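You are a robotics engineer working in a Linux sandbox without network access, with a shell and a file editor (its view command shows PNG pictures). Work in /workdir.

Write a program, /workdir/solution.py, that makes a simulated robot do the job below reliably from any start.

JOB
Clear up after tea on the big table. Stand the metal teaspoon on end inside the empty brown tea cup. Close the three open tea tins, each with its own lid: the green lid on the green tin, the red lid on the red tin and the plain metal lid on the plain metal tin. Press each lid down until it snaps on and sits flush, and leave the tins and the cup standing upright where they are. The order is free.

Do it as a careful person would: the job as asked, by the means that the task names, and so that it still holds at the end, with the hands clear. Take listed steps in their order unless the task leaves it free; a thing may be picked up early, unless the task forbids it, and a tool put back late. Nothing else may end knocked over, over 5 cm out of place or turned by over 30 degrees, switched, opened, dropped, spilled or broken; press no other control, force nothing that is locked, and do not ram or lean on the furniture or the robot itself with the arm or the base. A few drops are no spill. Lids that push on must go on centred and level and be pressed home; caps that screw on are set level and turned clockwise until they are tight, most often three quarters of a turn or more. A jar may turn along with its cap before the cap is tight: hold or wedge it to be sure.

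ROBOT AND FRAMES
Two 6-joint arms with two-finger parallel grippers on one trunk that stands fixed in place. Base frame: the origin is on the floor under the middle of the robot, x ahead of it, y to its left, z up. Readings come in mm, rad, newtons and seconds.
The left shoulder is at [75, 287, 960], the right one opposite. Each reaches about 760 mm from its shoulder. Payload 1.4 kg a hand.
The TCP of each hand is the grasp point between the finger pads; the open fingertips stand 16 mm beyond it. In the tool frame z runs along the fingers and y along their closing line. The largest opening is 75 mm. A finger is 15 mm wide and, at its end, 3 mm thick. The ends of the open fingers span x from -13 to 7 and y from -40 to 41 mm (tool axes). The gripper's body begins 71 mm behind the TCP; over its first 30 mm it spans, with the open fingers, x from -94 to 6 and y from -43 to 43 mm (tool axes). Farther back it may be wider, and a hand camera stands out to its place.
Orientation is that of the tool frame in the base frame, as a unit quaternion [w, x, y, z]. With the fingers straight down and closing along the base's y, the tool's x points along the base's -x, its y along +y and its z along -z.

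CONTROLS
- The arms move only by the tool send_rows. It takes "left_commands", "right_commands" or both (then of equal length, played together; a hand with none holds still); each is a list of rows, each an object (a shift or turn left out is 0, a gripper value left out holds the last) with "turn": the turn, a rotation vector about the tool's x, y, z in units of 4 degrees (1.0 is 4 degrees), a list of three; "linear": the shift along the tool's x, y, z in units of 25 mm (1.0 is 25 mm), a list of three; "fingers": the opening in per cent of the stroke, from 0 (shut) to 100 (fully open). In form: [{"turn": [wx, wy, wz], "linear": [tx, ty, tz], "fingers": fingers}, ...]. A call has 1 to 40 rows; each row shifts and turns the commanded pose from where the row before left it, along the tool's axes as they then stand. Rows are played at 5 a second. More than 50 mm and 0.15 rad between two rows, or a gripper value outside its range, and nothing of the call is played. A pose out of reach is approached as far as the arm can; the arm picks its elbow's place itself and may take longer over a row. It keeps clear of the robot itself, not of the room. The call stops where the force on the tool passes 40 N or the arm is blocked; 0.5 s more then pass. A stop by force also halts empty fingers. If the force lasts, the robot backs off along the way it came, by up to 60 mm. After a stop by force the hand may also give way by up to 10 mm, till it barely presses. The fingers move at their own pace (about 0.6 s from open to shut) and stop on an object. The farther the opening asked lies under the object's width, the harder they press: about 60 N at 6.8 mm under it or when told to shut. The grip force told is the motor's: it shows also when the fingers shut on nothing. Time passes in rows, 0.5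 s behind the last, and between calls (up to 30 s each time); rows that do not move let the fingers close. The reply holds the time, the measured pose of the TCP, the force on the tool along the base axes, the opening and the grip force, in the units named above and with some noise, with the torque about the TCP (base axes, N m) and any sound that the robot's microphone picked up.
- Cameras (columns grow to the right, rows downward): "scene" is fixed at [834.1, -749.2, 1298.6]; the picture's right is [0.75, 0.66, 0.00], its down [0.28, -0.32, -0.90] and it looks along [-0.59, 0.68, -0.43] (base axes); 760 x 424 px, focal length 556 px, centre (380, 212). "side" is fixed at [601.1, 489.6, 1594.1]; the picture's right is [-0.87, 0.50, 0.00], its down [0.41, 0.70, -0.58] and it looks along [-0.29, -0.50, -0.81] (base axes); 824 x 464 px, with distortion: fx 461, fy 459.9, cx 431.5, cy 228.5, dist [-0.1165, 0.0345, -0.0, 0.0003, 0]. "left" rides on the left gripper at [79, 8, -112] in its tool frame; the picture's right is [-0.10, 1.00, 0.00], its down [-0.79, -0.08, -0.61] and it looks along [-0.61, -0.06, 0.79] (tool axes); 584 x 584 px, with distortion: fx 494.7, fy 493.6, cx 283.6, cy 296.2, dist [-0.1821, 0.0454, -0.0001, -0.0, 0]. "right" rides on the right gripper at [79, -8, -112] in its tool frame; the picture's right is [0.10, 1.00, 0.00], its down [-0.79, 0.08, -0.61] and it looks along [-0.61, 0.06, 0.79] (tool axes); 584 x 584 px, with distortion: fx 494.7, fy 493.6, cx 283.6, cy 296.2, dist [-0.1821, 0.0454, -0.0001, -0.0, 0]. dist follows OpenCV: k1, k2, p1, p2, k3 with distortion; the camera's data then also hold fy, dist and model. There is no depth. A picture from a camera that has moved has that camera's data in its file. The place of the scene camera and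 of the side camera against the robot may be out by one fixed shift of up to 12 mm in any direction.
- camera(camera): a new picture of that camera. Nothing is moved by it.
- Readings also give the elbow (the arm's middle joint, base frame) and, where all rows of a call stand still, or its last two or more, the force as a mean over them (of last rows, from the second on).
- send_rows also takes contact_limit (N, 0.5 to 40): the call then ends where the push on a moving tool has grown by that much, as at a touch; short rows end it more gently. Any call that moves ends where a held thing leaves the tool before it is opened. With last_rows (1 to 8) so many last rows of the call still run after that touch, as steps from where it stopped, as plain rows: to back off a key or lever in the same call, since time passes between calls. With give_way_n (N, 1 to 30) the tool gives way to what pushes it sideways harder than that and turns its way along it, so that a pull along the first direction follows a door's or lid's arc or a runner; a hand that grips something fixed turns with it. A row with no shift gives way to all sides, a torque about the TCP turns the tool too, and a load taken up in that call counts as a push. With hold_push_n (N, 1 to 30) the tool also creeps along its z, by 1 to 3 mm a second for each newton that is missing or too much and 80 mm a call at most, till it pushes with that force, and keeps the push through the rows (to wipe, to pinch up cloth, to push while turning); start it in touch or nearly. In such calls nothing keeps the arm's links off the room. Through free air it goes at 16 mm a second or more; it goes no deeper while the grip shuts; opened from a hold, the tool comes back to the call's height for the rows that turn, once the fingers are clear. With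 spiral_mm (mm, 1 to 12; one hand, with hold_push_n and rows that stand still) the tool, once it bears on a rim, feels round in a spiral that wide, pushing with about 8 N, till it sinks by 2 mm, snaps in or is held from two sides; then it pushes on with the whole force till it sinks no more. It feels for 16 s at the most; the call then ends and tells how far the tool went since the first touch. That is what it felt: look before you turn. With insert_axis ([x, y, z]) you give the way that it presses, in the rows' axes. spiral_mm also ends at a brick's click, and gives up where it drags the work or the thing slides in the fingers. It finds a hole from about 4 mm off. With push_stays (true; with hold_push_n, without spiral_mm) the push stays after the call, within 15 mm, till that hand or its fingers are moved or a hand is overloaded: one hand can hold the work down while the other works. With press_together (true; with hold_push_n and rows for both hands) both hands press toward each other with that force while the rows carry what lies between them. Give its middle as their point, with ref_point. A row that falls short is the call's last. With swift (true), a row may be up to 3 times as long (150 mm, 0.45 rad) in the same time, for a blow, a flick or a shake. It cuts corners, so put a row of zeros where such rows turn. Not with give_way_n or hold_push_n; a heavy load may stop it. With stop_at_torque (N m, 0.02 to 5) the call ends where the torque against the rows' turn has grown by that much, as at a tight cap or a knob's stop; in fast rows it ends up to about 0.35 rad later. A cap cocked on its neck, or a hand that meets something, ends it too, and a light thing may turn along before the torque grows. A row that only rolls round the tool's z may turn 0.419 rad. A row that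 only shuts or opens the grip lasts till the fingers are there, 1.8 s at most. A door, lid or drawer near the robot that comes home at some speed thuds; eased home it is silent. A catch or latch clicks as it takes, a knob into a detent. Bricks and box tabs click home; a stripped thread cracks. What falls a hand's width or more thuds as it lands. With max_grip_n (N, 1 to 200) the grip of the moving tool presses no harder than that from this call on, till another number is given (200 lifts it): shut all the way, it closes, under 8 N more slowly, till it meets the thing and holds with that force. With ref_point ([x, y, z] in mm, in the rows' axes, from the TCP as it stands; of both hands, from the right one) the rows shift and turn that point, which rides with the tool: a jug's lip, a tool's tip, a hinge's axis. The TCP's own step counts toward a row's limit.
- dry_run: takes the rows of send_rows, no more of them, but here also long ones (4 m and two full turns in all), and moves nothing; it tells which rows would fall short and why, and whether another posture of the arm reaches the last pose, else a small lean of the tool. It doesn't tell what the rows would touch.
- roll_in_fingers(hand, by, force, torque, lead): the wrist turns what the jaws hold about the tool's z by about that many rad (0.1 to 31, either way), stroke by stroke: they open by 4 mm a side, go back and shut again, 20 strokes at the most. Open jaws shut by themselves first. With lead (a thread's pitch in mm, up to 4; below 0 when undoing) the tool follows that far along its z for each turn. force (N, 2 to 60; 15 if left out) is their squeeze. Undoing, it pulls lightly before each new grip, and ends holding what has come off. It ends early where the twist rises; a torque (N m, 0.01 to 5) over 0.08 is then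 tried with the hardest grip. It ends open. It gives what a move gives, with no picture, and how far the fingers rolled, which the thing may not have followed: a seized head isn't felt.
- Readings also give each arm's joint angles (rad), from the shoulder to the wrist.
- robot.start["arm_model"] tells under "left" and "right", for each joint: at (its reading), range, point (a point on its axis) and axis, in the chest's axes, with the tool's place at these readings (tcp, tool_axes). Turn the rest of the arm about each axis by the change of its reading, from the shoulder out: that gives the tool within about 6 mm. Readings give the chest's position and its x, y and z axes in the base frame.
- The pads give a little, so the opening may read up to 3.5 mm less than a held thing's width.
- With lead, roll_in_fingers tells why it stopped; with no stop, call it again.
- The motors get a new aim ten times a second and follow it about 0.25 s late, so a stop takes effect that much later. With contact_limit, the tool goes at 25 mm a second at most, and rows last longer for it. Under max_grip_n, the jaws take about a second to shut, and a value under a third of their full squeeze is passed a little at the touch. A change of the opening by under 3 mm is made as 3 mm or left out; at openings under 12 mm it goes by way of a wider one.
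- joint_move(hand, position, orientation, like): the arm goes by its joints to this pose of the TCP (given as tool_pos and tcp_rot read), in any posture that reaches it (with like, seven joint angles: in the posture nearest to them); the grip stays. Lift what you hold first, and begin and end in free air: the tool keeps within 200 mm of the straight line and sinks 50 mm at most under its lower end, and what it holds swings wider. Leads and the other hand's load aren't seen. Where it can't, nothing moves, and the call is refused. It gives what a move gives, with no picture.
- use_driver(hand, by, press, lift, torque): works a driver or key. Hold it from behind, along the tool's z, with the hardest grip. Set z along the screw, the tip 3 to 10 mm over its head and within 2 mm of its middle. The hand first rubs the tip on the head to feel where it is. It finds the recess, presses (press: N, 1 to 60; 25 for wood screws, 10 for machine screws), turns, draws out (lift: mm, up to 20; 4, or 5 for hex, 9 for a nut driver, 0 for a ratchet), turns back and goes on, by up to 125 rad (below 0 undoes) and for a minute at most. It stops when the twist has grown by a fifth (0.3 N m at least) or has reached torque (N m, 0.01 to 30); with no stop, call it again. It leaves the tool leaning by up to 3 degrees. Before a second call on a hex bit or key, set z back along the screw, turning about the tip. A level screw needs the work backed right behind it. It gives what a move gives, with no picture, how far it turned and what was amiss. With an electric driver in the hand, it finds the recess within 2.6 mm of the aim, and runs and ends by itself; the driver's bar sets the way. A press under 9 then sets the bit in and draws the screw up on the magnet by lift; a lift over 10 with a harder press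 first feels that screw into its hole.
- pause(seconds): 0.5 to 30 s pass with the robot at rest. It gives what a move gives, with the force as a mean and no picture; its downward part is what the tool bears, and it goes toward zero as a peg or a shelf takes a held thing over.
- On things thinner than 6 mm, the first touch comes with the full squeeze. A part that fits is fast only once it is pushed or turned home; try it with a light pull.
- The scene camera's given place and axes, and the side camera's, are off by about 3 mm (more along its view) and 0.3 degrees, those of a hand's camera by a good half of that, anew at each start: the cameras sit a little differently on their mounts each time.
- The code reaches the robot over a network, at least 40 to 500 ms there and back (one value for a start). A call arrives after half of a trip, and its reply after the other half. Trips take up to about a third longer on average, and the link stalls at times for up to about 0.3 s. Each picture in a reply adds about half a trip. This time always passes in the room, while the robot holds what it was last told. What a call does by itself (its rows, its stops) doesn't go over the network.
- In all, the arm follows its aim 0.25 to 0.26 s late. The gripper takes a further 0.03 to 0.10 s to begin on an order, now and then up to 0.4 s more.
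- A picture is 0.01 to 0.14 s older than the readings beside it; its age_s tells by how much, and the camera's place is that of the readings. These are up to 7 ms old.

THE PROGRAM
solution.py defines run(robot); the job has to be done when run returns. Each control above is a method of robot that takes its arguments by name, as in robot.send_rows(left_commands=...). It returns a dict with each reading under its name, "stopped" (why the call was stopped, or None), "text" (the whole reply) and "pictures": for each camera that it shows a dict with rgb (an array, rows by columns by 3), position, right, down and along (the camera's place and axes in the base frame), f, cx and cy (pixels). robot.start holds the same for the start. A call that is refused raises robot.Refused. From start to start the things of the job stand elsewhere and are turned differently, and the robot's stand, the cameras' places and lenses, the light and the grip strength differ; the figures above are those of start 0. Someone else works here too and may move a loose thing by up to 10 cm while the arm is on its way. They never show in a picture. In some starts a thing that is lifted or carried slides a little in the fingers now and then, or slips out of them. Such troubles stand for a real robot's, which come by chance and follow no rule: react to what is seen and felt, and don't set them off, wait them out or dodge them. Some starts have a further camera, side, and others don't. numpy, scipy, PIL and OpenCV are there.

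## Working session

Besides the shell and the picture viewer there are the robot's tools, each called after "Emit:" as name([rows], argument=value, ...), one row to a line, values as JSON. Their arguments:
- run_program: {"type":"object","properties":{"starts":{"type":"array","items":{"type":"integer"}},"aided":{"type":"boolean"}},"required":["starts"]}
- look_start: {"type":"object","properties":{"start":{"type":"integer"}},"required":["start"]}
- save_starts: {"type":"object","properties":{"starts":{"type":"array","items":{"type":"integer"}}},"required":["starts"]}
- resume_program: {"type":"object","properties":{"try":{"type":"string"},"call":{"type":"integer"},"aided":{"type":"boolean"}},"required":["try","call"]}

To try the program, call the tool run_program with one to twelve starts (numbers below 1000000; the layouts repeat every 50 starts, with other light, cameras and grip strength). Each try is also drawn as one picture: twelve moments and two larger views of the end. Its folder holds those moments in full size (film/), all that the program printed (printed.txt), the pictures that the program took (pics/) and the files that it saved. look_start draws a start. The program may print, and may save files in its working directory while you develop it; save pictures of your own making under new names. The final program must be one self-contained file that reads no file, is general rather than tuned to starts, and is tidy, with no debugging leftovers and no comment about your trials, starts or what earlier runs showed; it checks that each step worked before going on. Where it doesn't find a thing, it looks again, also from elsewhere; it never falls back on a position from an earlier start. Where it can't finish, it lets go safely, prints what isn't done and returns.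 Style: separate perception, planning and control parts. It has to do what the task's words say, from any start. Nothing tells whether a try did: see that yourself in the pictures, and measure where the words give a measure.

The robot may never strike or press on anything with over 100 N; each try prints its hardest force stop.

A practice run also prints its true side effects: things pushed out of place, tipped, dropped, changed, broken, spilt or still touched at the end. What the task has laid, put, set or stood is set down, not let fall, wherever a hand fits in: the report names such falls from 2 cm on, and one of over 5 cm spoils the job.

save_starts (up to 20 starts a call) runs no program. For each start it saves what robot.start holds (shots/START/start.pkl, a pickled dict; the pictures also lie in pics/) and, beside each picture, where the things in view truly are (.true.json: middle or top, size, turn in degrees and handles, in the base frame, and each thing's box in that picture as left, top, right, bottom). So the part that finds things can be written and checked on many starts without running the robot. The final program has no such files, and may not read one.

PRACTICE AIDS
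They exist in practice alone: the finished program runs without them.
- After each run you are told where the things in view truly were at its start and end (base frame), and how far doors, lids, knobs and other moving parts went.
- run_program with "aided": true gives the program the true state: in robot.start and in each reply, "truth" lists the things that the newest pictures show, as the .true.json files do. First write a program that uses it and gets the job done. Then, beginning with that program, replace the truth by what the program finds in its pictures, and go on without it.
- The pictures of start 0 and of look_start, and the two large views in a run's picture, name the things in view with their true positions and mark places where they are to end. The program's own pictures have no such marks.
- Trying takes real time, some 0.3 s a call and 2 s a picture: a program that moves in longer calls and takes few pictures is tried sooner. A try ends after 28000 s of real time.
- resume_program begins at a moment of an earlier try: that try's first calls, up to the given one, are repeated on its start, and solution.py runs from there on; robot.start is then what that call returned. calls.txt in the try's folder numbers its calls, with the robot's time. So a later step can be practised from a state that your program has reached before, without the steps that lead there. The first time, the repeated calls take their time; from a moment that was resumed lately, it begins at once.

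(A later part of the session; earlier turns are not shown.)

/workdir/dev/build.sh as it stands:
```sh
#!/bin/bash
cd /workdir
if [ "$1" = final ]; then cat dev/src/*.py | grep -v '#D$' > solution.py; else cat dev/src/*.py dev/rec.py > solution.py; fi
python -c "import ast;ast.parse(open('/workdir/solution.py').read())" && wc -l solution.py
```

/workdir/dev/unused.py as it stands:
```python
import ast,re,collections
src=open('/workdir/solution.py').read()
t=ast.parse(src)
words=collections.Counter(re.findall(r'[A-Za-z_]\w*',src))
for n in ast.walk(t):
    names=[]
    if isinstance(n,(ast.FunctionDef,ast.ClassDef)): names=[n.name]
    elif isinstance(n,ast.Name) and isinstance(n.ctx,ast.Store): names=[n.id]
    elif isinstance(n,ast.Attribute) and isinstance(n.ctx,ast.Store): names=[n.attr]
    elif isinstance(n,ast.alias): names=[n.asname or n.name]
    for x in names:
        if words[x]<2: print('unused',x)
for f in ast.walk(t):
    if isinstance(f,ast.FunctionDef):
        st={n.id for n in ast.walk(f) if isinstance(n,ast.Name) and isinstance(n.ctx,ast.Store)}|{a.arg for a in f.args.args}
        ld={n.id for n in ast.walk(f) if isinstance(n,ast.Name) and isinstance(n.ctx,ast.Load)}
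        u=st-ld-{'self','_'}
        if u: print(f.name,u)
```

Emit:
run_program(starts=[244,249,260], aided=true)

```text
start 244: the program ran to its end; ended at 406 s after 233 calls; force stops 0; side effects: none; picture: runs/042_start244/film.png
truly, at the start (base frame, mm): tea caddy middle [516.0, -324.0, 794.0], turned -123.0 degrees; tea caddy middle [505.0, 73.0, 794.0], turned -125.0 degrees; tea tin middle [494.0, -116.0, 805.0], turned 66.0 degrees; teaspoon middle [367.0, -51.0, 747.0], turned -108.0 degrees; brown tea cup middle [485.0, 185.0, 779.0], turned -16.0 degrees; tea caddy lid middle [400.0, 90.0, 754.0], turned 90.0 degrees; tea tin lid middle [390.0, -170.0, 754.0], turned 90.0 degrees; tea caddy lid middle [400.0, -290.0, 754.0], turned 90.0 degrees
truly, at the end (base frame, mm): tea caddy middle [512.0, -325.0, 794.0], turned -121.0 degrees; tea caddy middle [496.0, 76.0, 794.0], turned -122.0 degrees; tea tin middle [492.0, -116.0, 805.0], turned 66.0 degrees; teaspoon middle [484.0, 160.0, 809.0], turned 89.0 degrees; brown tea cup middle [485.0, 185.0, 779.0], turned -16.0 degrees; tea caddy lid middle [512.0, -325.0, 839.0], turned 80.0 degrees; kitchen timer middle [450.0, 785.0, 915.0], turned -180.0 degrees; kitchen timer start key middle [416.0, 809.0, 930.0], slid to -0.0 (shut 0.0, open 3.0); kitchen timer seconds key middle [450.0, 809.0, 930.0], slid to -0.0 (shut 0.0, open 3.0); takoyaki griddle switch middle [611.0, -390.0, 770.0], turned to -0.0 degrees (shut 0.0, open 20.0); tea tin lid middle [492.0, -116.0, 861.0], turned 92.0 degrees; pickle press screw middle [680.0, 521.0, 980.0], turned to 0.0 degrees (shut 0.0, open 2160.0); kitchen timer minute key middle [484.0, 809.0, 930.0], slid to -0.0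 (shut 0.0, open 3.0); pickle press spindle middle [680.0, 530.0, 947.0], slid to 0.0 (shut 0.0, open 121.0); pickle press plate middle [680.0, 530.0, 875.0], slid to -0.0 (shut 0.0, open 25.0)
truly, parts that move: takoyaki griddle switch turns from 0 (shut) to 20 (open) degrees: -0 at the start, -0 to -0 on the way, -0 at the end; coffee mill crank turns from 0 (shut) to 360 (open) degrees: -0 at the start, -0 to -0 on the way, -0 at the end; coffee mill drawer slides from 0 (shut) to 70 (open) mm: -0 at the start, -0 to -0 on the way, -0 at the end; pickle press screw turns from 0 (shut) to 2160 (open) degrees: 0 at the start, 0 to 0 on the way, 0 at the end; pickle press spindle slides from 0 (shut) to 121 (open) mm: 0 at the start, 0 to 0 on the way, 0 at the end; pickle press plate slides from 0 (shut) to 25 (open) mm: -0 at the start, -0 to -0 on the way, -0 at the end; kitchen timer start key slides from 0 (shut) to 3 (open) mm: -0 at the start, -0 to -0 on the way, -0 at the end; kitchen timer seconds key slides from 0 (shut) to 3 (open) mm: -0 at the start, -0 to -0 on the way, -0 at the end
spoon: forced: the held thing left the tool
all done

start 249: the program ran to its end; ended at 429 s after 230 calls; force stops 0; side effects: none; picture: runs/042_start249/film.png
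truly, at the start (base frame, mm): tea caddy middle [530.0, -272.0, 794.0], turned 178.0 degrees; tea caddy middle [497.0, 30.0, 794.0], turned -66.0 degrees; tea tin middle [541.0, -167.0, 805.0], turned 161.0 degrees; teaspoon middle [394.0, -43.0, 747.0], turned -89.0 degrees; brown tea cup middle [380.0, 208.0, 779.0], turned 52.0 degrees; tea caddy lid middle [400.0, -290.0, 754.0], turned 90.0 degrees; tea tin lid middle [390.0, -170.0, 754.0], turned 90.0 degrees; tea caddy lid middle [400.0, 90.0, 754.0], turned 90.0 degrees; takoyaki griddle switch middle [611.0, -390.0, 770.0], turned to -0.0 degrees (shut 0.0, open 20.0); green tea cup middle [650.0, -110.0, 779.0], turned 90.0 degrees; takoyaki griddle middle [700.0, -320.0, 775.0], turned -90.0 degrees
truly, at the end (base frame, mm): tea caddy middle [527.0, -271.0, 794.0], turned 174.0 degrees; tea caddy middle [496.0, 33.0, 794.0], turned -70.0 degrees; tea tin middle [538.0, -167.0, 805.0], turned 161.0 degrees; teaspoon middle [386.0, 234.0, 811.0], turned -104.0 degrees; brown tea cup middle [380.0, 208.0, 779.0], turned 52.0 degrees; tea caddy lid middle [527.0, -271.0, 839.0], turned 92.0 degrees; tea tin lid middle [538.0, -167.0, 861.0], turned 88.0 degrees; takoyaki griddle switch middle [611.0, -390.0, 770.0], turned to -0.0 degrees (shut 0.0, open 20.0); pickle press screw middle [680.0, 521.0, 980.0], turned to 0.0 degrees (shut 0.0, open 2160.0); pickle press spindle middle [680.0, 530.0, 947.0], slid to 0.0 (shut 0.0, open 121.0)
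truly, parts that move: takoyaki griddle switch turns from 0 (shut) to 20 (open) degrees: -0 at the start, -0 to -0 on the way, -0 at the end; coffee mill crank turns from 0 (shut) to 360 (open) degrees: -0 at the start, -0 to -0 on the way, -0 at the end; coffee mill drawer slides from 0 (shut) to 70 (open) mm: -0 at the start, -0 to -0 on the way, -0 at the end; pickle press screw turns from 0 (shut) to 2160 (open) degrees: 0 at the start, 0 to 0 on the way, 0 at the end; pickle press spindle slides from 0 (shut) to 121 (open) mm: 0 at the start, 0 to 0 on the way, 0 at the end; pickle press plate slides from 0 (shut) to 25 (open) mm: -0 at the start, -0 to -0 on the way, -0 at the end
spoon: forced: the held thing left the tool
all done

start 260: the program ran to its end; ended at 493 s after 241 calls; force stops 0; side effects: none; picture: runs/042_start260/film.png
truly, at the start (base frame, mm): tea caddy middle [468.0, -257.0, 794.0], turned 41.0 degrees; tea caddy middle [482.0, 118.0, 794.0], turned 180.0 degrees; tea tin middle [470.0, 14.0, 805.0], turned -109.0 degrees; teaspoon middle [344.0, 56.0, 747.0], turned -130.0 degrees; brown tea cup middle [460.0, 244.0, 779.0], turned 160.0 degrees; tea caddy lid middle [350.0, 190.0, 754.0], turned 90.0 degrees; tea tin lid middle [340.0, -70.0, 754.0], turned 90.0 degrees; tea caddy lid middle [350.0, -190.0, 754.0], turned 90.0 degrees; portable gas stove cartridge lever middle [556.0, -633.0, 785.0], slid to 0.0 (shut 0.0, open 30.0); portable gas stove gas pointer middle [568.0, -586.0, 765.0], turned to -0.0 degrees (shut 0.0, open 60.0); takoyaki griddle switch middle [561.0, -290.0, 770.0], turned to -0.0 degrees (shut 0.0, open 20.0); green tea cup middle [600.0, -10.0, 779.0], turned 90.0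 degrees; portable stove knob middle [557.0, -710.0, 783.0], turned to 0.0 degrees (shut 0.0, open 150.0); sesame mortar middle [630.0, 140.0, 772.0], turned 90.0 degrees
truly, at the end (base frame, mm): tea caddy middle [465.0, -257.0, 794.0], turned 40.0 degrees; tea caddy middle [474.0, 122.0, 794.0], turned 170.0 degrees; tea tin middle [468.0, 13.0, 805.0], turned -108.0 degrees; teaspoon middle [460.0, 223.0, 806.0], turned 87.0 degrees; brown tea cup middle [460.0, 244.0, 779.0], turned 160.0 degrees; tea caddy lid middle [465.0, -257.0, 839.0], turned 54.0 degrees; portable gas stove cartridge lever middle [556.0, -633.0, 785.0], slid to 0.0 (shut 0.0, open 30.0); takoyaki griddle switch middle [561.0, -290.0, 770.0], turned to -0.0 degrees (shut 0.0, open 20.0); pickle press screw middle [630.0, 621.0, 980.0], turned to 0.0 degrees (shut 0.0, open 2160.0); coffee mill crank middle [640.0, 303.0, 907.0], turned to -0.0 degrees (shut 0.0, open 360.0); pickle press spindle middle [630.0, 630.0, 947.0], slid to 0.0 (shut 0.0, open 121.0); tea caddy lid middle [474.0, 122.0, 839.0], turned 98.0 degrees; pickle press plate middle [630.0, 630.0, 875.0], slid to -0.0 (shut 0.0, open 25.0); coffee mill middle [640.0, 360.0, 808.0], turned -90.0 degrees; coffee mill drawer middle [630.0, 360.0, 765.0], slid to -0.0 (shut 0.0, open 70.0); portable stove knob middle [557.0, -710.0, 783.0], turned to 0.0 degrees (shut 0.0, open 150.0)
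truly, parts that move: portable gas stove cartridge lever slides from 0 (shut) to 30 (open) mm: 0 at the start, 0 to 0 on the way, 0 at the end; portable gas stove gas pointer turns from 0 (shut) to 60 (open) degrees: -0 at the start, -0 to -0 on the way, -0 at the end; takoyaki griddle switch turns from 0 (shut) to 20 (open) degrees: -0 at the start, -0 to -0 on the way, -0 at the end; portable stove knob turns from 0 (shut) to 150 (open) degrees: 0 at the start, 0 to 0 on the way, 0 at the end; coffee mill crank turns from 0 (shut) to 360 (open) degrees: -0 at the start, -0 to -0 on the way, -0 at the end; coffee mill drawer slides from 0 (shut) to 70 (open) mm: -0 at the start, -0 to -0 on the way, -0 at the end; pickle press screw turns from 0 (shut) to 2160 (open) degrees: 0 at the start, 0 to 0 on the way, 0 at the end; pickle press spindle slides from 0 (shut) to 121 (open) mm: 0 at the start, 0 to 0 on the way, 0 at the end
spoon: forced: the held thing left the tool
all done
```

```bash
cd /workdir && cp -r dev/src dev/src_v29 && bash dev/build.sh
```

```text
1810 solution.py
```

Emit:
run_program(starts=[308,316,334,323,296,305,311,324,327,338], aided=true)

```text
start 308: the program ran to its end; ended at 384 s after 184 calls; force stops 0; side effects: none; picture: runs/043_start308/film.png
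truly, at the start (base frame, mm): tea caddy middle [502.0, -144.0, 794.0], turned -141.0 degrees; tea caddy middle [520.0, 200.0, 794.0], turned 115.0 degrees; tea tin middle [542.0, 17.0, 805.0], turned -85.0 degrees; teaspoon middle [376.0, 53.0, 747.0], turned 84.0 degrees; brown tea cup middle [475.0, 334.0, 779.0], turned -81.0 degrees; tea caddy lid middle [400.0, 190.0, 754.0], turned 90.0 degrees; tea tin lid middle [390.0, -70.0, 754.0], turned 90.0 degrees; tea caddy lid middle [400.0, -190.0, 754.0], turned 90.0 degrees; takoyaki griddle switch middle [611.0, -290.0, 770.0], turned to -0.0 degrees (shut 0.0, open 20.0); coffee mill crank middle [690.0, 303.0, 907.0], turned to -0.0 degrees (shut 0.0, open 360.0); green tea cup middle [650.0, -10.0, 779.0], turned 90.0 degrees
truly, at the end (base frame, mm): tea caddy middle [495.0, -145.0, 794.0], turned -138.0 degrees; tea caddy middle [518.0, 201.0, 794.0], turned 119.0 degrees; tea tin middle [541.0, 16.0, 805.0], turned -85.0 degrees; teaspoon middle [481.0, 311.0, 808.0], turned 99.0 degrees; brown tea cup middle [475.0, 334.0, 779.0], turned -81.0 degrees; tea caddy lid middle [518.0, 201.0, 839.0], turned 96.0 degrees; tea caddy lid middle [495.0, -145.0, 839.0], turned 86.0 degrees; takoyaki griddle switch middle [611.0, -290.0, 770.0], turned to -0.0 degrees (shut 0.0, open 20.0)
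truly, parts that move: takoyaki griddle switch turns from 0 (shut) to 20 (open) degrees: -0 at the start, -0 to -0 on the way, -0 at the end; coffee mill crank turns from 0 (shut) to 360 (open) degrees: -0 at the start, -0 to -0 on the way, -0 at the end; coffee mill drawer slides from 0 (shut) to 70 (open) mm: -0 at the start, -0 to -0 on the way, -0 at the end; pickle press screw turns from 0 (shut) to 2160 (open) degrees: 0 at the start, 0 to 0 on the way, 0 at the end; pickle press spindle slides from 0 (shut) to 121 (open) mm: 0 at the start, 0 to 0 on the way, 0 at the end; portable gas stove gas pointer turns from 0 (shut) to 60 (open) degrees: -0 at the start, -0 to -0 on the way, -0 at the end; portable gas stove cartridge lever slides from 0 (shut) to 30 (open) mm: 0 at the start, 0 to 0 on the way, 0 at the end; toaster browning dial turns from 0 (shut) to 250 (open) degrees: 100 at the start, 100 to 100 on the way, 100 at the end
all done

start 316: the program ran to its end; ended at 324 s after 181 calls; force stops 0; side effects: none; picture: runs/043_start316/film.png
truly, at the start (base frame, mm): tea caddy middle [584.0, -182.0, 794.0], turned 31.0 degrees; tea caddy middle [589.0, 99.0, 794.0], turned -31.0 degrees; tea tin middle [584.0, -65.0, 805.0], turned 139.0 degrees; teaspoon middle [437.0, -33.0, 747.0], turned 178.0 degrees; brown tea cup middle [541.0, 343.0, 779.0], turned -117.0 degrees; tea caddy lid middle [450.0, 140.0, 754.0], turned 90.0 degrees; tea caddy lid middle [450.0, -240.0, 754.0], turned 90.0 degrees; tea tin lid middle [440.0, -120.0, 754.0], turned 90.0 degrees
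truly, at the end (base frame, mm): tea caddy middle [580.0, -184.0, 794.0], turned 34.0 degrees; tea caddy middle [582.0, 101.0, 794.0], turned -32.0 degrees; tea tin middle [577.0, -67.0, 805.0], turned 139.0 degrees; teaspoon middle [546.0, 317.0, 811.0], turned 104.0 degrees; brown tea cup middle [541.0, 343.0, 779.0], turned -117.0 degrees; tea caddy lid middle [580.0, -184.0, 839.0], turned 94.0 degrees
truly, parts that move: coffee mill crank turns from 0 (shut) to 360 (open) degrees: -0 at the start, -0 to -0 on the way, -0 at the end; coffee mill drawer slides from 0 (shut) to 70 (open) mm: -0 at the start, -0 to -0 on the way, -0 at the end; pickle press screw turns from 0 (shut) to 2160 (open) degrees: 0 at the start, 0 to 0 on the way, 0 at the end; pickle press spindle slides from 0 (shut) to 121 (open) mm: 0 at the start, 0 to 0 on the way, 0 at the end; pickle press plate slides from 0 (shut) to 25 (open) mm: -0 at the start, -0 to -0 on the way, -0 at the end; takoyaki griddle switch turns from 0 (shut) to 20 (open) degrees: -0 at the start, -0 to -0 on the way, -0 at the end; toaster browning dial turns from 0 (shut) to 250 (open) degrees: 100 at the start, 100 to 100 on the way, 100 at the end
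all done

start 334: the program ran to its end; ended at 396 s after 178 calls; force stops 0; side effects: none; picture: runs/043_start334/film.png
truly, at the start (base frame, mm): tea caddy middle [575.0, -273.0, 794.0], turned -140.0 degrees; tea caddy middle [580.0, 45.0, 794.0], turned -141.0 degrees; tea tin middle [548.0, -147.0, 805.0], turned 7.0 degrees; teaspoon middle [440.0, -47.0, 747.0], turned 152.0 degrees; brown tea cup middle [438.0, 217.0, 779.0], turned 124.0 degrees; tea caddy lid middle [450.0, 90.0, 754.0], turned 90.0 degrees; tea caddy lid middle [450.0, -290.0, 754.0], turned 90.0 degrees; tea tin lid middle [440.0, -170.0, 754.0], turned 90.0 degrees
truly, at the end (base frame, mm): tea caddy middle [570.0, -274.0, 794.0], turned -130.0 degrees; tea caddy middle [574.0, 46.0, 794.0], turned -141.0 degrees; tea tin middle [546.0, -148.0, 805.0], turned 7.0 degrees; teaspoon middle [444.0, 241.0, 809.0], turned -103.0 degrees; brown tea cup middle [438.0, 217.0, 779.0], turned 124.0 degrees; tea caddy lid middle [570.0, -274.0, 839.0], turned 95.0 degrees; kitchen timer start key middle [466.0, 809.0, 930.0], slid to -0.0 (shut 0.0, open 3.0); kitchen timer middle [500.0, 785.0, 915.0], turned -180.0 degrees; tea tin lid middle [546.0, -148.0, 861.0], turned 88.0 degrees; kitchen timer seconds key middle [500.0, 809.0, 930.0], slid to -0.0 (shut 0.0, open 3.0)
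truly, parts that move: coffee mill crank turns from 0 (shut) to 360 (open) degrees: -0 at the start, -0 to -0 on the way, -0 at the end; coffee mill drawer slides from 0 (shut) to 70 (open) mm: -0 at the start, -0 to -0 on the way, -0 at the end; pickle press screw turns from 0 (shut) to 2160 (open) degrees: 0 at the start, 0 to 0 on the way, 0 at the end; pickle press spindle slides from 0 (shut) to 121 (open) mm: 0 at the start, 0 to 0 on the way, 0 at the end; pickle press plate slides from 0 (shut) to 25 (open) mm: -0 at the start, -0 to -0 on the way, -0 at the end; kitchen timer start key slides from 0 (shut) to 3 (open) mm: -0 at the start, -0 to -0 on the way, -0 at the end; kitchen timer seconds key slides from 0 (shut) to 3 (open) mm: -0 at the start, -0 to -0 on the way, -0 at the end; takoyaki griddle switch turns from 0 (shut) to 20 (open) degrees: 0 at the start, 0 to 0 on the way, 0 at the end
all done

start 323: the program ran to its end; ended at 325 s after 175 calls; force stops 0; side effects: none; picture: runs/043_start323/film.png
truly, at the start (base frame, mm): tea caddy middle [526.0, -220.0, 794.0], turned 25.0 degrees; tea caddy middle [530.0, -13.0, 794.0], turned 88.0 degrees; tea tin middle [526.0, -104.0, 805.0], turned -88.0 degrees; teaspoon middle [398.0, -44.0, 747.0], turned 113.0 degrees; brown tea cup middle [501.0, 86.0, 779.0], turned -138.0 degrees; tea tin lid middle [390.0, -170.0, 754.0], turned 90.0 degrees; tea caddy lid middle [400.0, -290.0, 754.0], turned 90.0 degrees; tea caddy lid middle [400.0, 90.0, 754.0], turned 90.0 degrees; takoyaki griddle switch middle [611.0, -390.0, 770.0], turned to -0.0 degrees (shut 0.0, open 20.0); green tea cup middle [650.0, -110.0, 779.0], turned 90.0 degrees
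truly, at the end (base frame, mm): tea caddy middle [523.0, -220.0, 794.0], turned 21.0 degrees; tea caddy middle [528.0, -12.0, 794.0], turned 81.0 degrees; tea tin middle [525.0, -104.0, 805.0], turned -88.0 degrees; teaspoon middle [502.0, 60.0, 811.0], turned 86.0 degrees; brown tea cup middle [501.0, 86.0, 779.0], turned -138.0 degrees; tea caddy lid middle [523.0, -220.0, 839.0], turned 98.0 degrees; takoyaki griddle switch middle [611.0, -390.0, 770.0], turned to -0.0 degrees (shut 0.0, open 20.0)
truly, parts that move: takoyaki griddle switch turns from 0 (shut) to 20 (open) degrees: -0 at the start, -0 to -0 on the way, -0 at the end; coffee mill crank turns from 0 (shut) to 360 (open) degrees: -0 at the start, -0 to -0 on the way, -0 at the end; coffee mill drawer slides from 0 (shut) to 70 (open) mm: -0 at the start, -0 to -0 on the way, -0 at the end; pickle press screw turns from 0 (shut) to 2160 (open) degrees: 0 at the start, 0 to 0 on the way, 0 at the end; pickle press spindle slides from 0 (shut) to 121 (open) mm: 0 at the start, 0 to 0 on the way, 0 at the end; pickle press plate slides from 0 (shut) to 25 (open) mm: -0 at the start, -0 to -0 on the way, -0 at the end
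all done

start 296: the program ran to its end; ended at 269 s after 154 calls; force stops 0; side effects: none; picture: runs/043_start296/film.png
truly, at the start (base frame, mm): tea caddy middle [560.0, -148.0, 794.0], turned -78.0 degrees; tea caddy middle [546.0, 135.0, 794.0], turned 15.0 degrees; tea tin middle [585.0, 26.0, 805.0], turned 27.0 degrees; teaspoon middle [435.0, 13.0, 747.0], turned -41.0 degrees; brown tea cup middle [546.0, 350.0, 779.0], turned -17.0 degrees; tea caddy lid middle [450.0, 140.0, 754.0], turned 90.0 degrees; tea caddy lid middle [450.0, -240.0, 754.0], turned 90.0 degrees; tea tin lid middle [440.0, -120.0, 754.0], turned 90.0 degrees
truly, at the end (base frame, mm): tea caddy middle [556.0, -148.0, 794.0], turned -78.0 degrees; tea caddy middle [544.0, 138.0, 794.0], turned 11.0 degrees; tea tin middle [582.0, 28.0, 805.0], turned 27.0 degrees; teaspoon middle [554.0, 375.0, 811.0], turned -103.0 degrees; brown tea cup middle [546.0, 350.0, 779.0], turned -17.0 degrees; tea caddy lid middle [544.0, 138.0, 839.0], turned 82.0 degrees; tea caddy lid middle [556.0, -148.0, 839.0], turned 89.0 degrees
truly, parts that move: coffee mill crank turns from 0 (shut) to 360 (open) degrees: -0 at the start, -0 to -0 on the way, -0 at the end; coffee mill drawer slides from 0 (shut) to 70 (open) mm: -0 at the start, -0 to -0 on the way, -0 at the end; pickle press screw turns from 0 (shut) to 2160 (open) degrees: 0 at the start, 0 to 0 on the way, 0 at the end; pickle press spindle slides from 0 (shut) to 121 (open) mm: 0 at the start, 0 to 0 on the way, 0 at the end; pickle press plate slides from 0 (shut) to 25 (open) mm: -0 at the start, -0 to -0 on the way, -0 at the end; takoyaki griddle switch turns from 0 (shut) to 20 (open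) degrees: -0 at the start, -0 to -0 on the way, -0 at the end; toaster browning dial turns from 0 (shut) to 250 (open) degrees: 100 at the start, 100 to 100 on the way, 100 at the end
all done

start 305: the program ran to its end; ended at 396 s after 209 calls; force stops 0; side effects: none; picture: runs/043_start305/film.png
truly, at the start (base frame, mm): tea caddy middle [465.0, -278.0, 794.0], turned -155.0 degrees; tea caddy middle [479.0, 66.0, 794.0], turned 19.0 degrees; tea tin middle [439.0, -88.0, 805.0], turned 21.0 degrees; teaspoon middle [321.0, -32.0, 747.0], turned -116.0 degrees; brown tea cup middle [480.0, 282.0, 779.0], turned 71.0 degrees; tea caddy lid middle [350.0, 90.0, 754.0], turned 90.0 degrees; tea caddy lid middle [350.0, -290.0, 754.0], turned 90.0 degrees; tea tin lid middle [340.0, -170.0, 754.0], turned 90.0 degrees; coffee mill crank middle [640.0, 203.0, 907.0], turned to -0.0 degrees (shut 0.0, open 360.0); takoyaki griddle switch middle [561.0, -390.0, 770.0], turned to -0.0 degrees (shut 0.0, open 20.0); sesame mortar middle [630.0, 40.0, 772.0], turned 90.0 degrees; pestle middle [630.0, 146.0, 753.0], turned 91.0 degrees
truly, at the end (base frame, mm): tea caddy middle [460.0, -278.0, 794.0], turned -159.0 degrees; tea caddy middle [471.0, 70.0, 794.0], turned 8.0 degrees; tea tin middle [437.0, -89.0, 805.0], turned 20.0 degrees; teaspoon middle [482.0, 262.0, 806.0], turned 83.0 degrees; brown tea cup middle [480.0, 282.0, 779.0], turned 71.0 degrees; tea caddy lid middle [460.0, -278.0, 839.0], turned 73.0 degrees; kitchen timer middle [400.0, 785.0, 915.0], turned -180.0 degrees; pickle press screw middle [630.0, 521.0, 980.0], turned to 0.0 degrees (shut 0.0, open 2160.0); pickle press spindle middle [630.0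, 530.0, 947.0], slid to 0.0 (shut 0.0, open 121.0); kitchen timer start key middle [366.0, 809.0, 930.0], slid to -0.0 (shut 0.0, open 3.0); takoyaki griddle switch middle [561.0, -390.0, 770.0], turned to -0.0 degrees (shut 0.0, open 20.0); kitchen timer seconds key middle [400.0, 809.0, 930.0], slid to -0.0 (shut 0.0, open 3.0); pickle press plate middle [630.0, 530.0, 875.0], slid to -0.0 (shut 0.0, open 25.0); kitchen timer minute key middle [434.0, 809.0, 930.0], slid to -0.0 (shut 0.0, open 3.0); tea tin lid middle [437.0, -89.0, 861.0], turned 94.0 degrees; pickle press middle [630.0, 530.0, 848.0], turned -90.0 degrees
truly, parts that move: coffee mill crank turns from 0 (shut) to 360 (open) degrees: -0 at the start, -0 to -0 on the way, -0 at the end; takoyaki griddle switch turns from 0 (shut) to 20 (open) degrees: -0 at the start, -0 to -0 on the way, -0 at the end; pickle press screw turns from 0 (shut) to 2160 (open) degrees: 0 at the start, 0 to 0 on the way, 0 at the end; pickle press spindle slides from 0 (shut) to 121 (open) mm: 0 at the start, 0 to 0 on the way, 0 at the end; pickle press plate slides from 0 (shut) to 25 (open) mm: -0 at the start, -0 to -0 on the way, -0 at the end; coffee mill drawer slides from 0 (shut) to 70 (open) mm: -0 at the start, -0 to -0 on the way, -0 at the end; kitchen timer start key slides from 0 (shut) to 3 (open) mm: -0 at the start, -0 to -0 on the way, -0 at the end; kitchen timer seconds key slides from 0 (shut) to 3 (open) mm: -0 at the start, -0 to -0 on the way, -0 at the end
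spoon: the spoon is not where it was
all done

start 311: the program ran to its end; ended at 321 s after 174 calls; force stops 0; side effects: none; picture: runs/043_start311/film.png
truly, at the start (base frame, mm): tea caddy middle [574.0, -349.0, 794.0], turned -127.0 degrees; tea caddy middle [579.0, 68.0, 794.0], turned -9.0 degrees; tea tin middle [557.0, -116.0, 805.0], turned -11.0 degrees; teaspoon middle [468.0, -30.0, 747.0], turned 179.0 degrees; brown tea cup middle [556.0, 189.0, 779.0], turned 86.0 degrees; tea caddy lid middle [450.0, 90.0, 754.0], turned 90.0 degrees; tea tin lid middle [440.0, -170.0, 754.0], turned 90.0 degrees; tea caddy lid middle [450.0, -290.0, 754.0], turned 90.0 degrees
truly, at the end (base frame, mm): tea caddy middle [571.0, -347.0, 794.0], turned -136.0 degrees; tea caddy middle [575.0, 71.0, 794.0], turned -16.0 degrees; tea tin middle [554.0, -116.0, 805.0], turned -13.0 degrees; teaspoon middle [568.0, 166.0, 810.0], turned 102.0 degrees; brown tea cup middle [556.0, 189.0, 779.0], turned 86.0 degrees; tea caddy lid middle [571.0, -347.0, 839.0], turned 82.0 degrees; kitchen timer middle [500.0, 785.0, 915.0], turned -180.0 degrees; kitchen timer start key middle [466.0, 809.0, 930.0], slid to -0.0 (shut 0.0, open 3.0); kitchen timer seconds key middle [500.0, 809.0, 930.0], slid to -0.0 (shut 0.0, open 3.0)
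truly, parts that move: coffee mill crank turns from 0 (shut) to 360 (open) degrees: -0 at the start, -0 to -0 on the way, -0 at the end; coffee mill drawer slides from 0 (shut) to 70 (open) mm: -0 at the start, -0 to -0 on the way, -0 at the end; pickle press screw turns from 0 (shut) to 2160 (open) degrees: 0 at the start, 0 to 0 on the way, 0 at the end; pickle press spindle slides from 0 (shut) to 121 (open) mm: 0 at the start, 0 to 0 on the way, 0 at the end; pickle press plate slides from 0 (shut) to 25 (open) mm: -0 at the start, -0 to -0 on the way, -0 at the end; kitchen timer start key slides from 0 (shut) to 3 (open) mm: -0 at the start, -0 to -0 on the way, -0 at the end; kitchen timer seconds key slides from 0 (shut) to 3 (open) mm: -0 at the start, -0 to -0 on the way, -0 at the end; takoyaki griddle switch turns from 0 (shut) to 20 (open) degrees: -0 at the start, -0 to -0 on the way, -0 at the end
all done

start 324: the program ran to its end; ended at 397 s after 203 calls; force stops 0; side effects: none; picture: runs/043_start324/film.png
truly, at the start (base frame, mm): tea caddy middle [526.0, -185.0, 794.0], turned 125.0 degrees; tea caddy middle [499.0, 168.0, 794.0], turned 160.0 degrees; tea tin middle [523.0, -23.0, 805.0], turned 80.0 degrees; teaspoon middle [392.0, 37.0, 747.0], turned 21.0 degrees; brown tea cup middle [505.0, 307.0, 779.0], turned -117.0 degrees; tea caddy lid middle [400.0, 190.0, 754.0], turned 90.0 degrees; tea tin lid middle [390.0, -70.0, 754.0], turned 90.0 degrees; tea caddy lid middle [400.0, -190.0, 754.0], turned 90.0 degrees; green tea cup middle [650.0, -10.0, 779.0], turned 90.0 degrees; coffee mill crank middle [690.0, 302.0, 907.0], turned to -0.0 degrees (shut 0.0, open 360.0); takoyaki griddle switch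 middle [611.0, -290.0, 770.0], turned to -0.0 degrees (shut 0.0, open 20.0)
truly, at the end (base frame, mm): tea caddy middle [526.0, -184.0, 794.0], turned 123.0 degrees; tea caddy middle [495.0, 170.0, 794.0], turned 150.0 degrees; tea tin middle [522.0, -24.0, 805.0], turned 81.0 degrees; teaspoon middle [509.0, 282.0, 809.0], turned 106.0 degrees; brown tea cup middle [505.0, 307.0, 779.0], turned -117.0 degrees; tea caddy lid middle [495.0, 170.0, 839.0], turned 96.0 degrees; tea caddy lid middle [526.0, -184.0, 839.0], turned 80.0 degrees; takoyaki griddle switch middle [611.0, -290.0, 770.0], turned to -0.0 degrees (shut 0.0, open 20.0)
truly, parts that move: coffee mill crank turns from 0 (shut) to 360 (open) degrees: -0 at the start, -0 to -0 on the way, -0 at the end; takoyaki griddle switch turns from 0 (shut) to 20 (open) degrees: -0 at the start, -0 to -0 on the way, -0 at the end; coffee mill drawer slides from 0 (shut) to 70 (open) mm: -0 at the start, -0 to -0 on the way, -0 at the end; pickle press screw turns from 0 (shut) to 2160 (open) degrees: 0 at the start, 0 to 0 on the way, 0 at the end; pickle press spindle slides from 0 (shut) to 121 (open) mm: 0 at the start, 0 to 0 on the way, 0 at the end; portable gas stove gas pointer turns from 0 (shut) to 60 (open) degrees: -0 at the start, -0 to -0 on the way, -0 at the end; toaster browning dial turns from 0 (shut) to 250 (open) degrees: 100 at the start, 100 to 100 on the way, 100 at the end; pickle press plate slides from 0 (shut) to 25 (open) mm: -0 at the start, -0 to -0 on the way, -0 at the end
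spoon: stopped in row 9 (left hand): the held thing left the tool; the commanded pose is now the measured one
all done

start 327: the program ran to its end; ended at 291 s after 158 calls; force stops 0; side effects: none; picture: runs/043_start327/film.png
truly, at the start (base frame, mm): tea caddy middle [559.0, -251.0, 794.0], turned 86.0 degrees; tea caddy middle [519.0, 69.0, 794.0], turned 10.0 degrees; tea tin middle [520.0, -85.0, 805.0], turned -53.0 degrees; teaspoon middle [406.0, -47.0, 747.0], turned -58.0 degrees; brown tea cup middle [509.0, 299.0, 779.0], turned -159.0 degrees; tea caddy lid middle [400.0, 90.0, 754.0], turned 90.0 degrees; tea caddy lid middle [400.0, -290.0, 754.0], turned 90.0 degrees; tea tin lid middle [390.0, -170.0, 754.0], turned 90.0 degrees
truly, at the end (base frame, mm): tea caddy middle [554.0, -250.0, 794.0], turned 77.0 degrees; tea caddy middle [516.0, 69.0, 794.0], turned 12.0 degrees; tea tin middle [516.0, -87.0, 805.0], turned -52.0 degrees; teaspoon middle [520.0, 277.0, 809.0], turned 100.0 degrees; brown tea cup middle [509.0, 299.0, 779.0], turned -159.0 degrees; tea caddy lid middle [554.0, -250.0, 839.0], turned 94.0 degrees; kitchen timer middle [450.0, 785.0, 915.0], turned -180.0 degrees; takoyaki griddle switch middle [611.0, -390.0, 770.0], turned to -0.0 degrees (shut 0.0, open 20.0); pickle press screw middle [680.0, 521.0, 980.0], turned to 0.0 degrees (shut 0.0, open 2160.0); pickle press spindle middle [680.0, 530.0, 947.0], slid to 0.0 (shut 0.0, open 121.0); pickle press plate middle [680.0, 530.0, 875.0], slid to -0.0 (shut 0.0, open 25.0)
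truly, parts that move: takoyaki griddle switch turns from 0 (shut) to 20 (open) degrees: -0 at the start, -0 to -0 on the way, -0 at the end; coffee mill crank turns from 0 (shut) to 360 (open) degrees: -0 at the start, -0 to -0 on the way, -0 at the end; coffee mill drawer slides from 0 (shut) to 70 (open) mm: -0 at the start, -0 to -0 on the way, -0 at the end; pickle press screw turns from 0 (shut) to 2160 (open) degrees: 0 at the start, 0 to 0 on the way, 0 at the end; pickle press spindle slides from 0 (shut) to 121 (open) mm: 0 at the start, 0 to 0 on the way, 0 at the end; pickle press plate slides from 0 (shut) to 25 (open) mm: -0 at the start, -0 to -0 on the way, -0 at the end; toaster browning dial turns from 0 (shut) to 250 (open) degrees: 100 at the start, 100 to 100 on the way, 100 at the end
all done

start 338: the program ran to its end; ended at 325 s after 188 calls; force stops 0; side effects: none; picture: runs/043_start338/film.png
truly, at the start (base frame, mm): tea caddy middle [481.0, -253.0, 794.0], turned 106.0 degrees; tea caddy middle [472.0, 89.0, 794.0], turned 98.0 degrees; tea tin middle [493.0, -39.0, 805.0], turned 168.0 degrees; teaspoon middle [334.0, 37.0, 747.0], turned 170.0 degrees; brown tea cup middle [420.0, 333.0, 779.0], turned 151.0 degrees; tea caddy lid middle [350.0, 140.0, 754.0], turned 90.0 degrees; tea tin lid middle [340.0, -120.0, 754.0], turned 90.0 degrees; tea caddy lid middle [350.0, -240.0, 754.0], turned 90.0 degrees; takoyaki griddle switch middle [561.0, -340.0, 770.0], turned to -0.0 degrees (shut 0.0, open 20.0); coffee mill crank middle [640.0, 253.0, 907.0], turned to -0.0 degrees (shut 0.0, open 360.0); portable gas stove cartridge lever middle [556.0, -683.0, 785.0], slid to 0.0 (shut 0.0, open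 30.0); green tea cup middle [600.0, -60.0, 779.0], turned 90.0 degrees; sesame mortar middle [630.0, 90.0, 772.0], turned 90.0 degrees
truly, at the end (base frame, mm): tea caddy middle [479.0, -254.0, 794.0], turned 111.0 degrees; tea caddy middle [466.0, 93.0, 794.0], turned 100.0 degrees; tea tin middle [492.0, -40.0, 805.0], turned 168.0 degrees; teaspoon middle [420.0, 359.0, 811.0], turned -90.0 degrees; brown tea cup middle [420.0, 333.0, 779.0], turned 151.0 degrees; tea caddy lid middle [479.0, -254.0, 839.0], turned 62.0 degrees; pickle press screw middle [630.0, 571.0, 980.0], turned to 0.0 degrees (shut 0.0, open 2160.0); takoyaki griddle switch middle [561.0, -340.0, 770.0], turned to -0.0 degrees (shut 0.0, open 20.0); pickle press plate middle [630.0, 580.0, 875.0], slid to -0.0 (shut 0.0, open 25.0); portable gas stove gas pointer middle [568.0, -636.0, 765.0], turned to -0.0 degrees (shut 0.0, open 60.0); portable gas stove cartridge lever middle [556.0, -683.0, 785.0], slid to 0.0 (shut 0.0, open 30.0); coffee mill crank middle [640.0, 253.0, 907.0], turned to -0.0 degrees (shut 0.0, open 360.0); pickle press middle [630.0, 580.0, 848.0], turned -90.0 degrees; tea caddy lid middle [466.0, 93.0, 839.0], turned 108.0 degrees
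truly, parts that move: takoyaki griddle switch turns from 0 (shut) to 20 (open) degrees: -0 at the start, -0 to -0 on the way, -0 at the end; coffee mill crank turns from 0 (shut) to 360 (open) degrees: -0 at the start, -0 to -0 on the way, -0 at the end; portable gas stove cartridge lever slides from 0 (shut) to 30 (open) mm: 0 at the start, 0 to 0 on the way, 0 at the end; coffee mill drawer slides from 0 (shut) to 70 (open) mm: -0 at the start, -0 to -0 on the way, -0 at the end; pickle press screw turns from 0 (shut) to 2160 (open) degrees: 0 at the start, 0 to 0 on the way, 0 at the end; pickle press plate slides from 0 (shut) to 25 (open) mm: -0 at the start, -0 to -0 on the way, -0 at the end; pickle press spindle slides from 0 (shut) to 121 (open) mm: 0 at the start, 0 to 0 on the way, 0 at the end; kitchen timer start key slides from 0 (shut) to 3 (open) mm: -0 at the start, -0 to -0 on the way, -0 at the end
all done
```

```bash
cd /workdir && cat dev/build.sh && bash dev/build.sh final && cp solution.py dev/final_v29.py && wc solution.py && grep -n '#D\|note(\|pickle' solution.py; awk 'length>120' solution.py | wc -l; python dev/unused.py 2>&1 | tail -20
```

```text
#!/bin/bash
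cd /workdir
if [ "$1" = final ]; then cat dev/src/*.py | grep -v '#D$' > solution.py; else cat dev/src/*.py dev/rec.py > solution.py; fi
python -c "import ast;ast.parse(open('/workdir/solution.py').read())" && wc -l solution.py
1752 solution.py
 1752  9151 78891 solution.py
0
unused __enter__
unused __exit__
outline {'toward'}
__exit__ {'trace', 'setback'}
```

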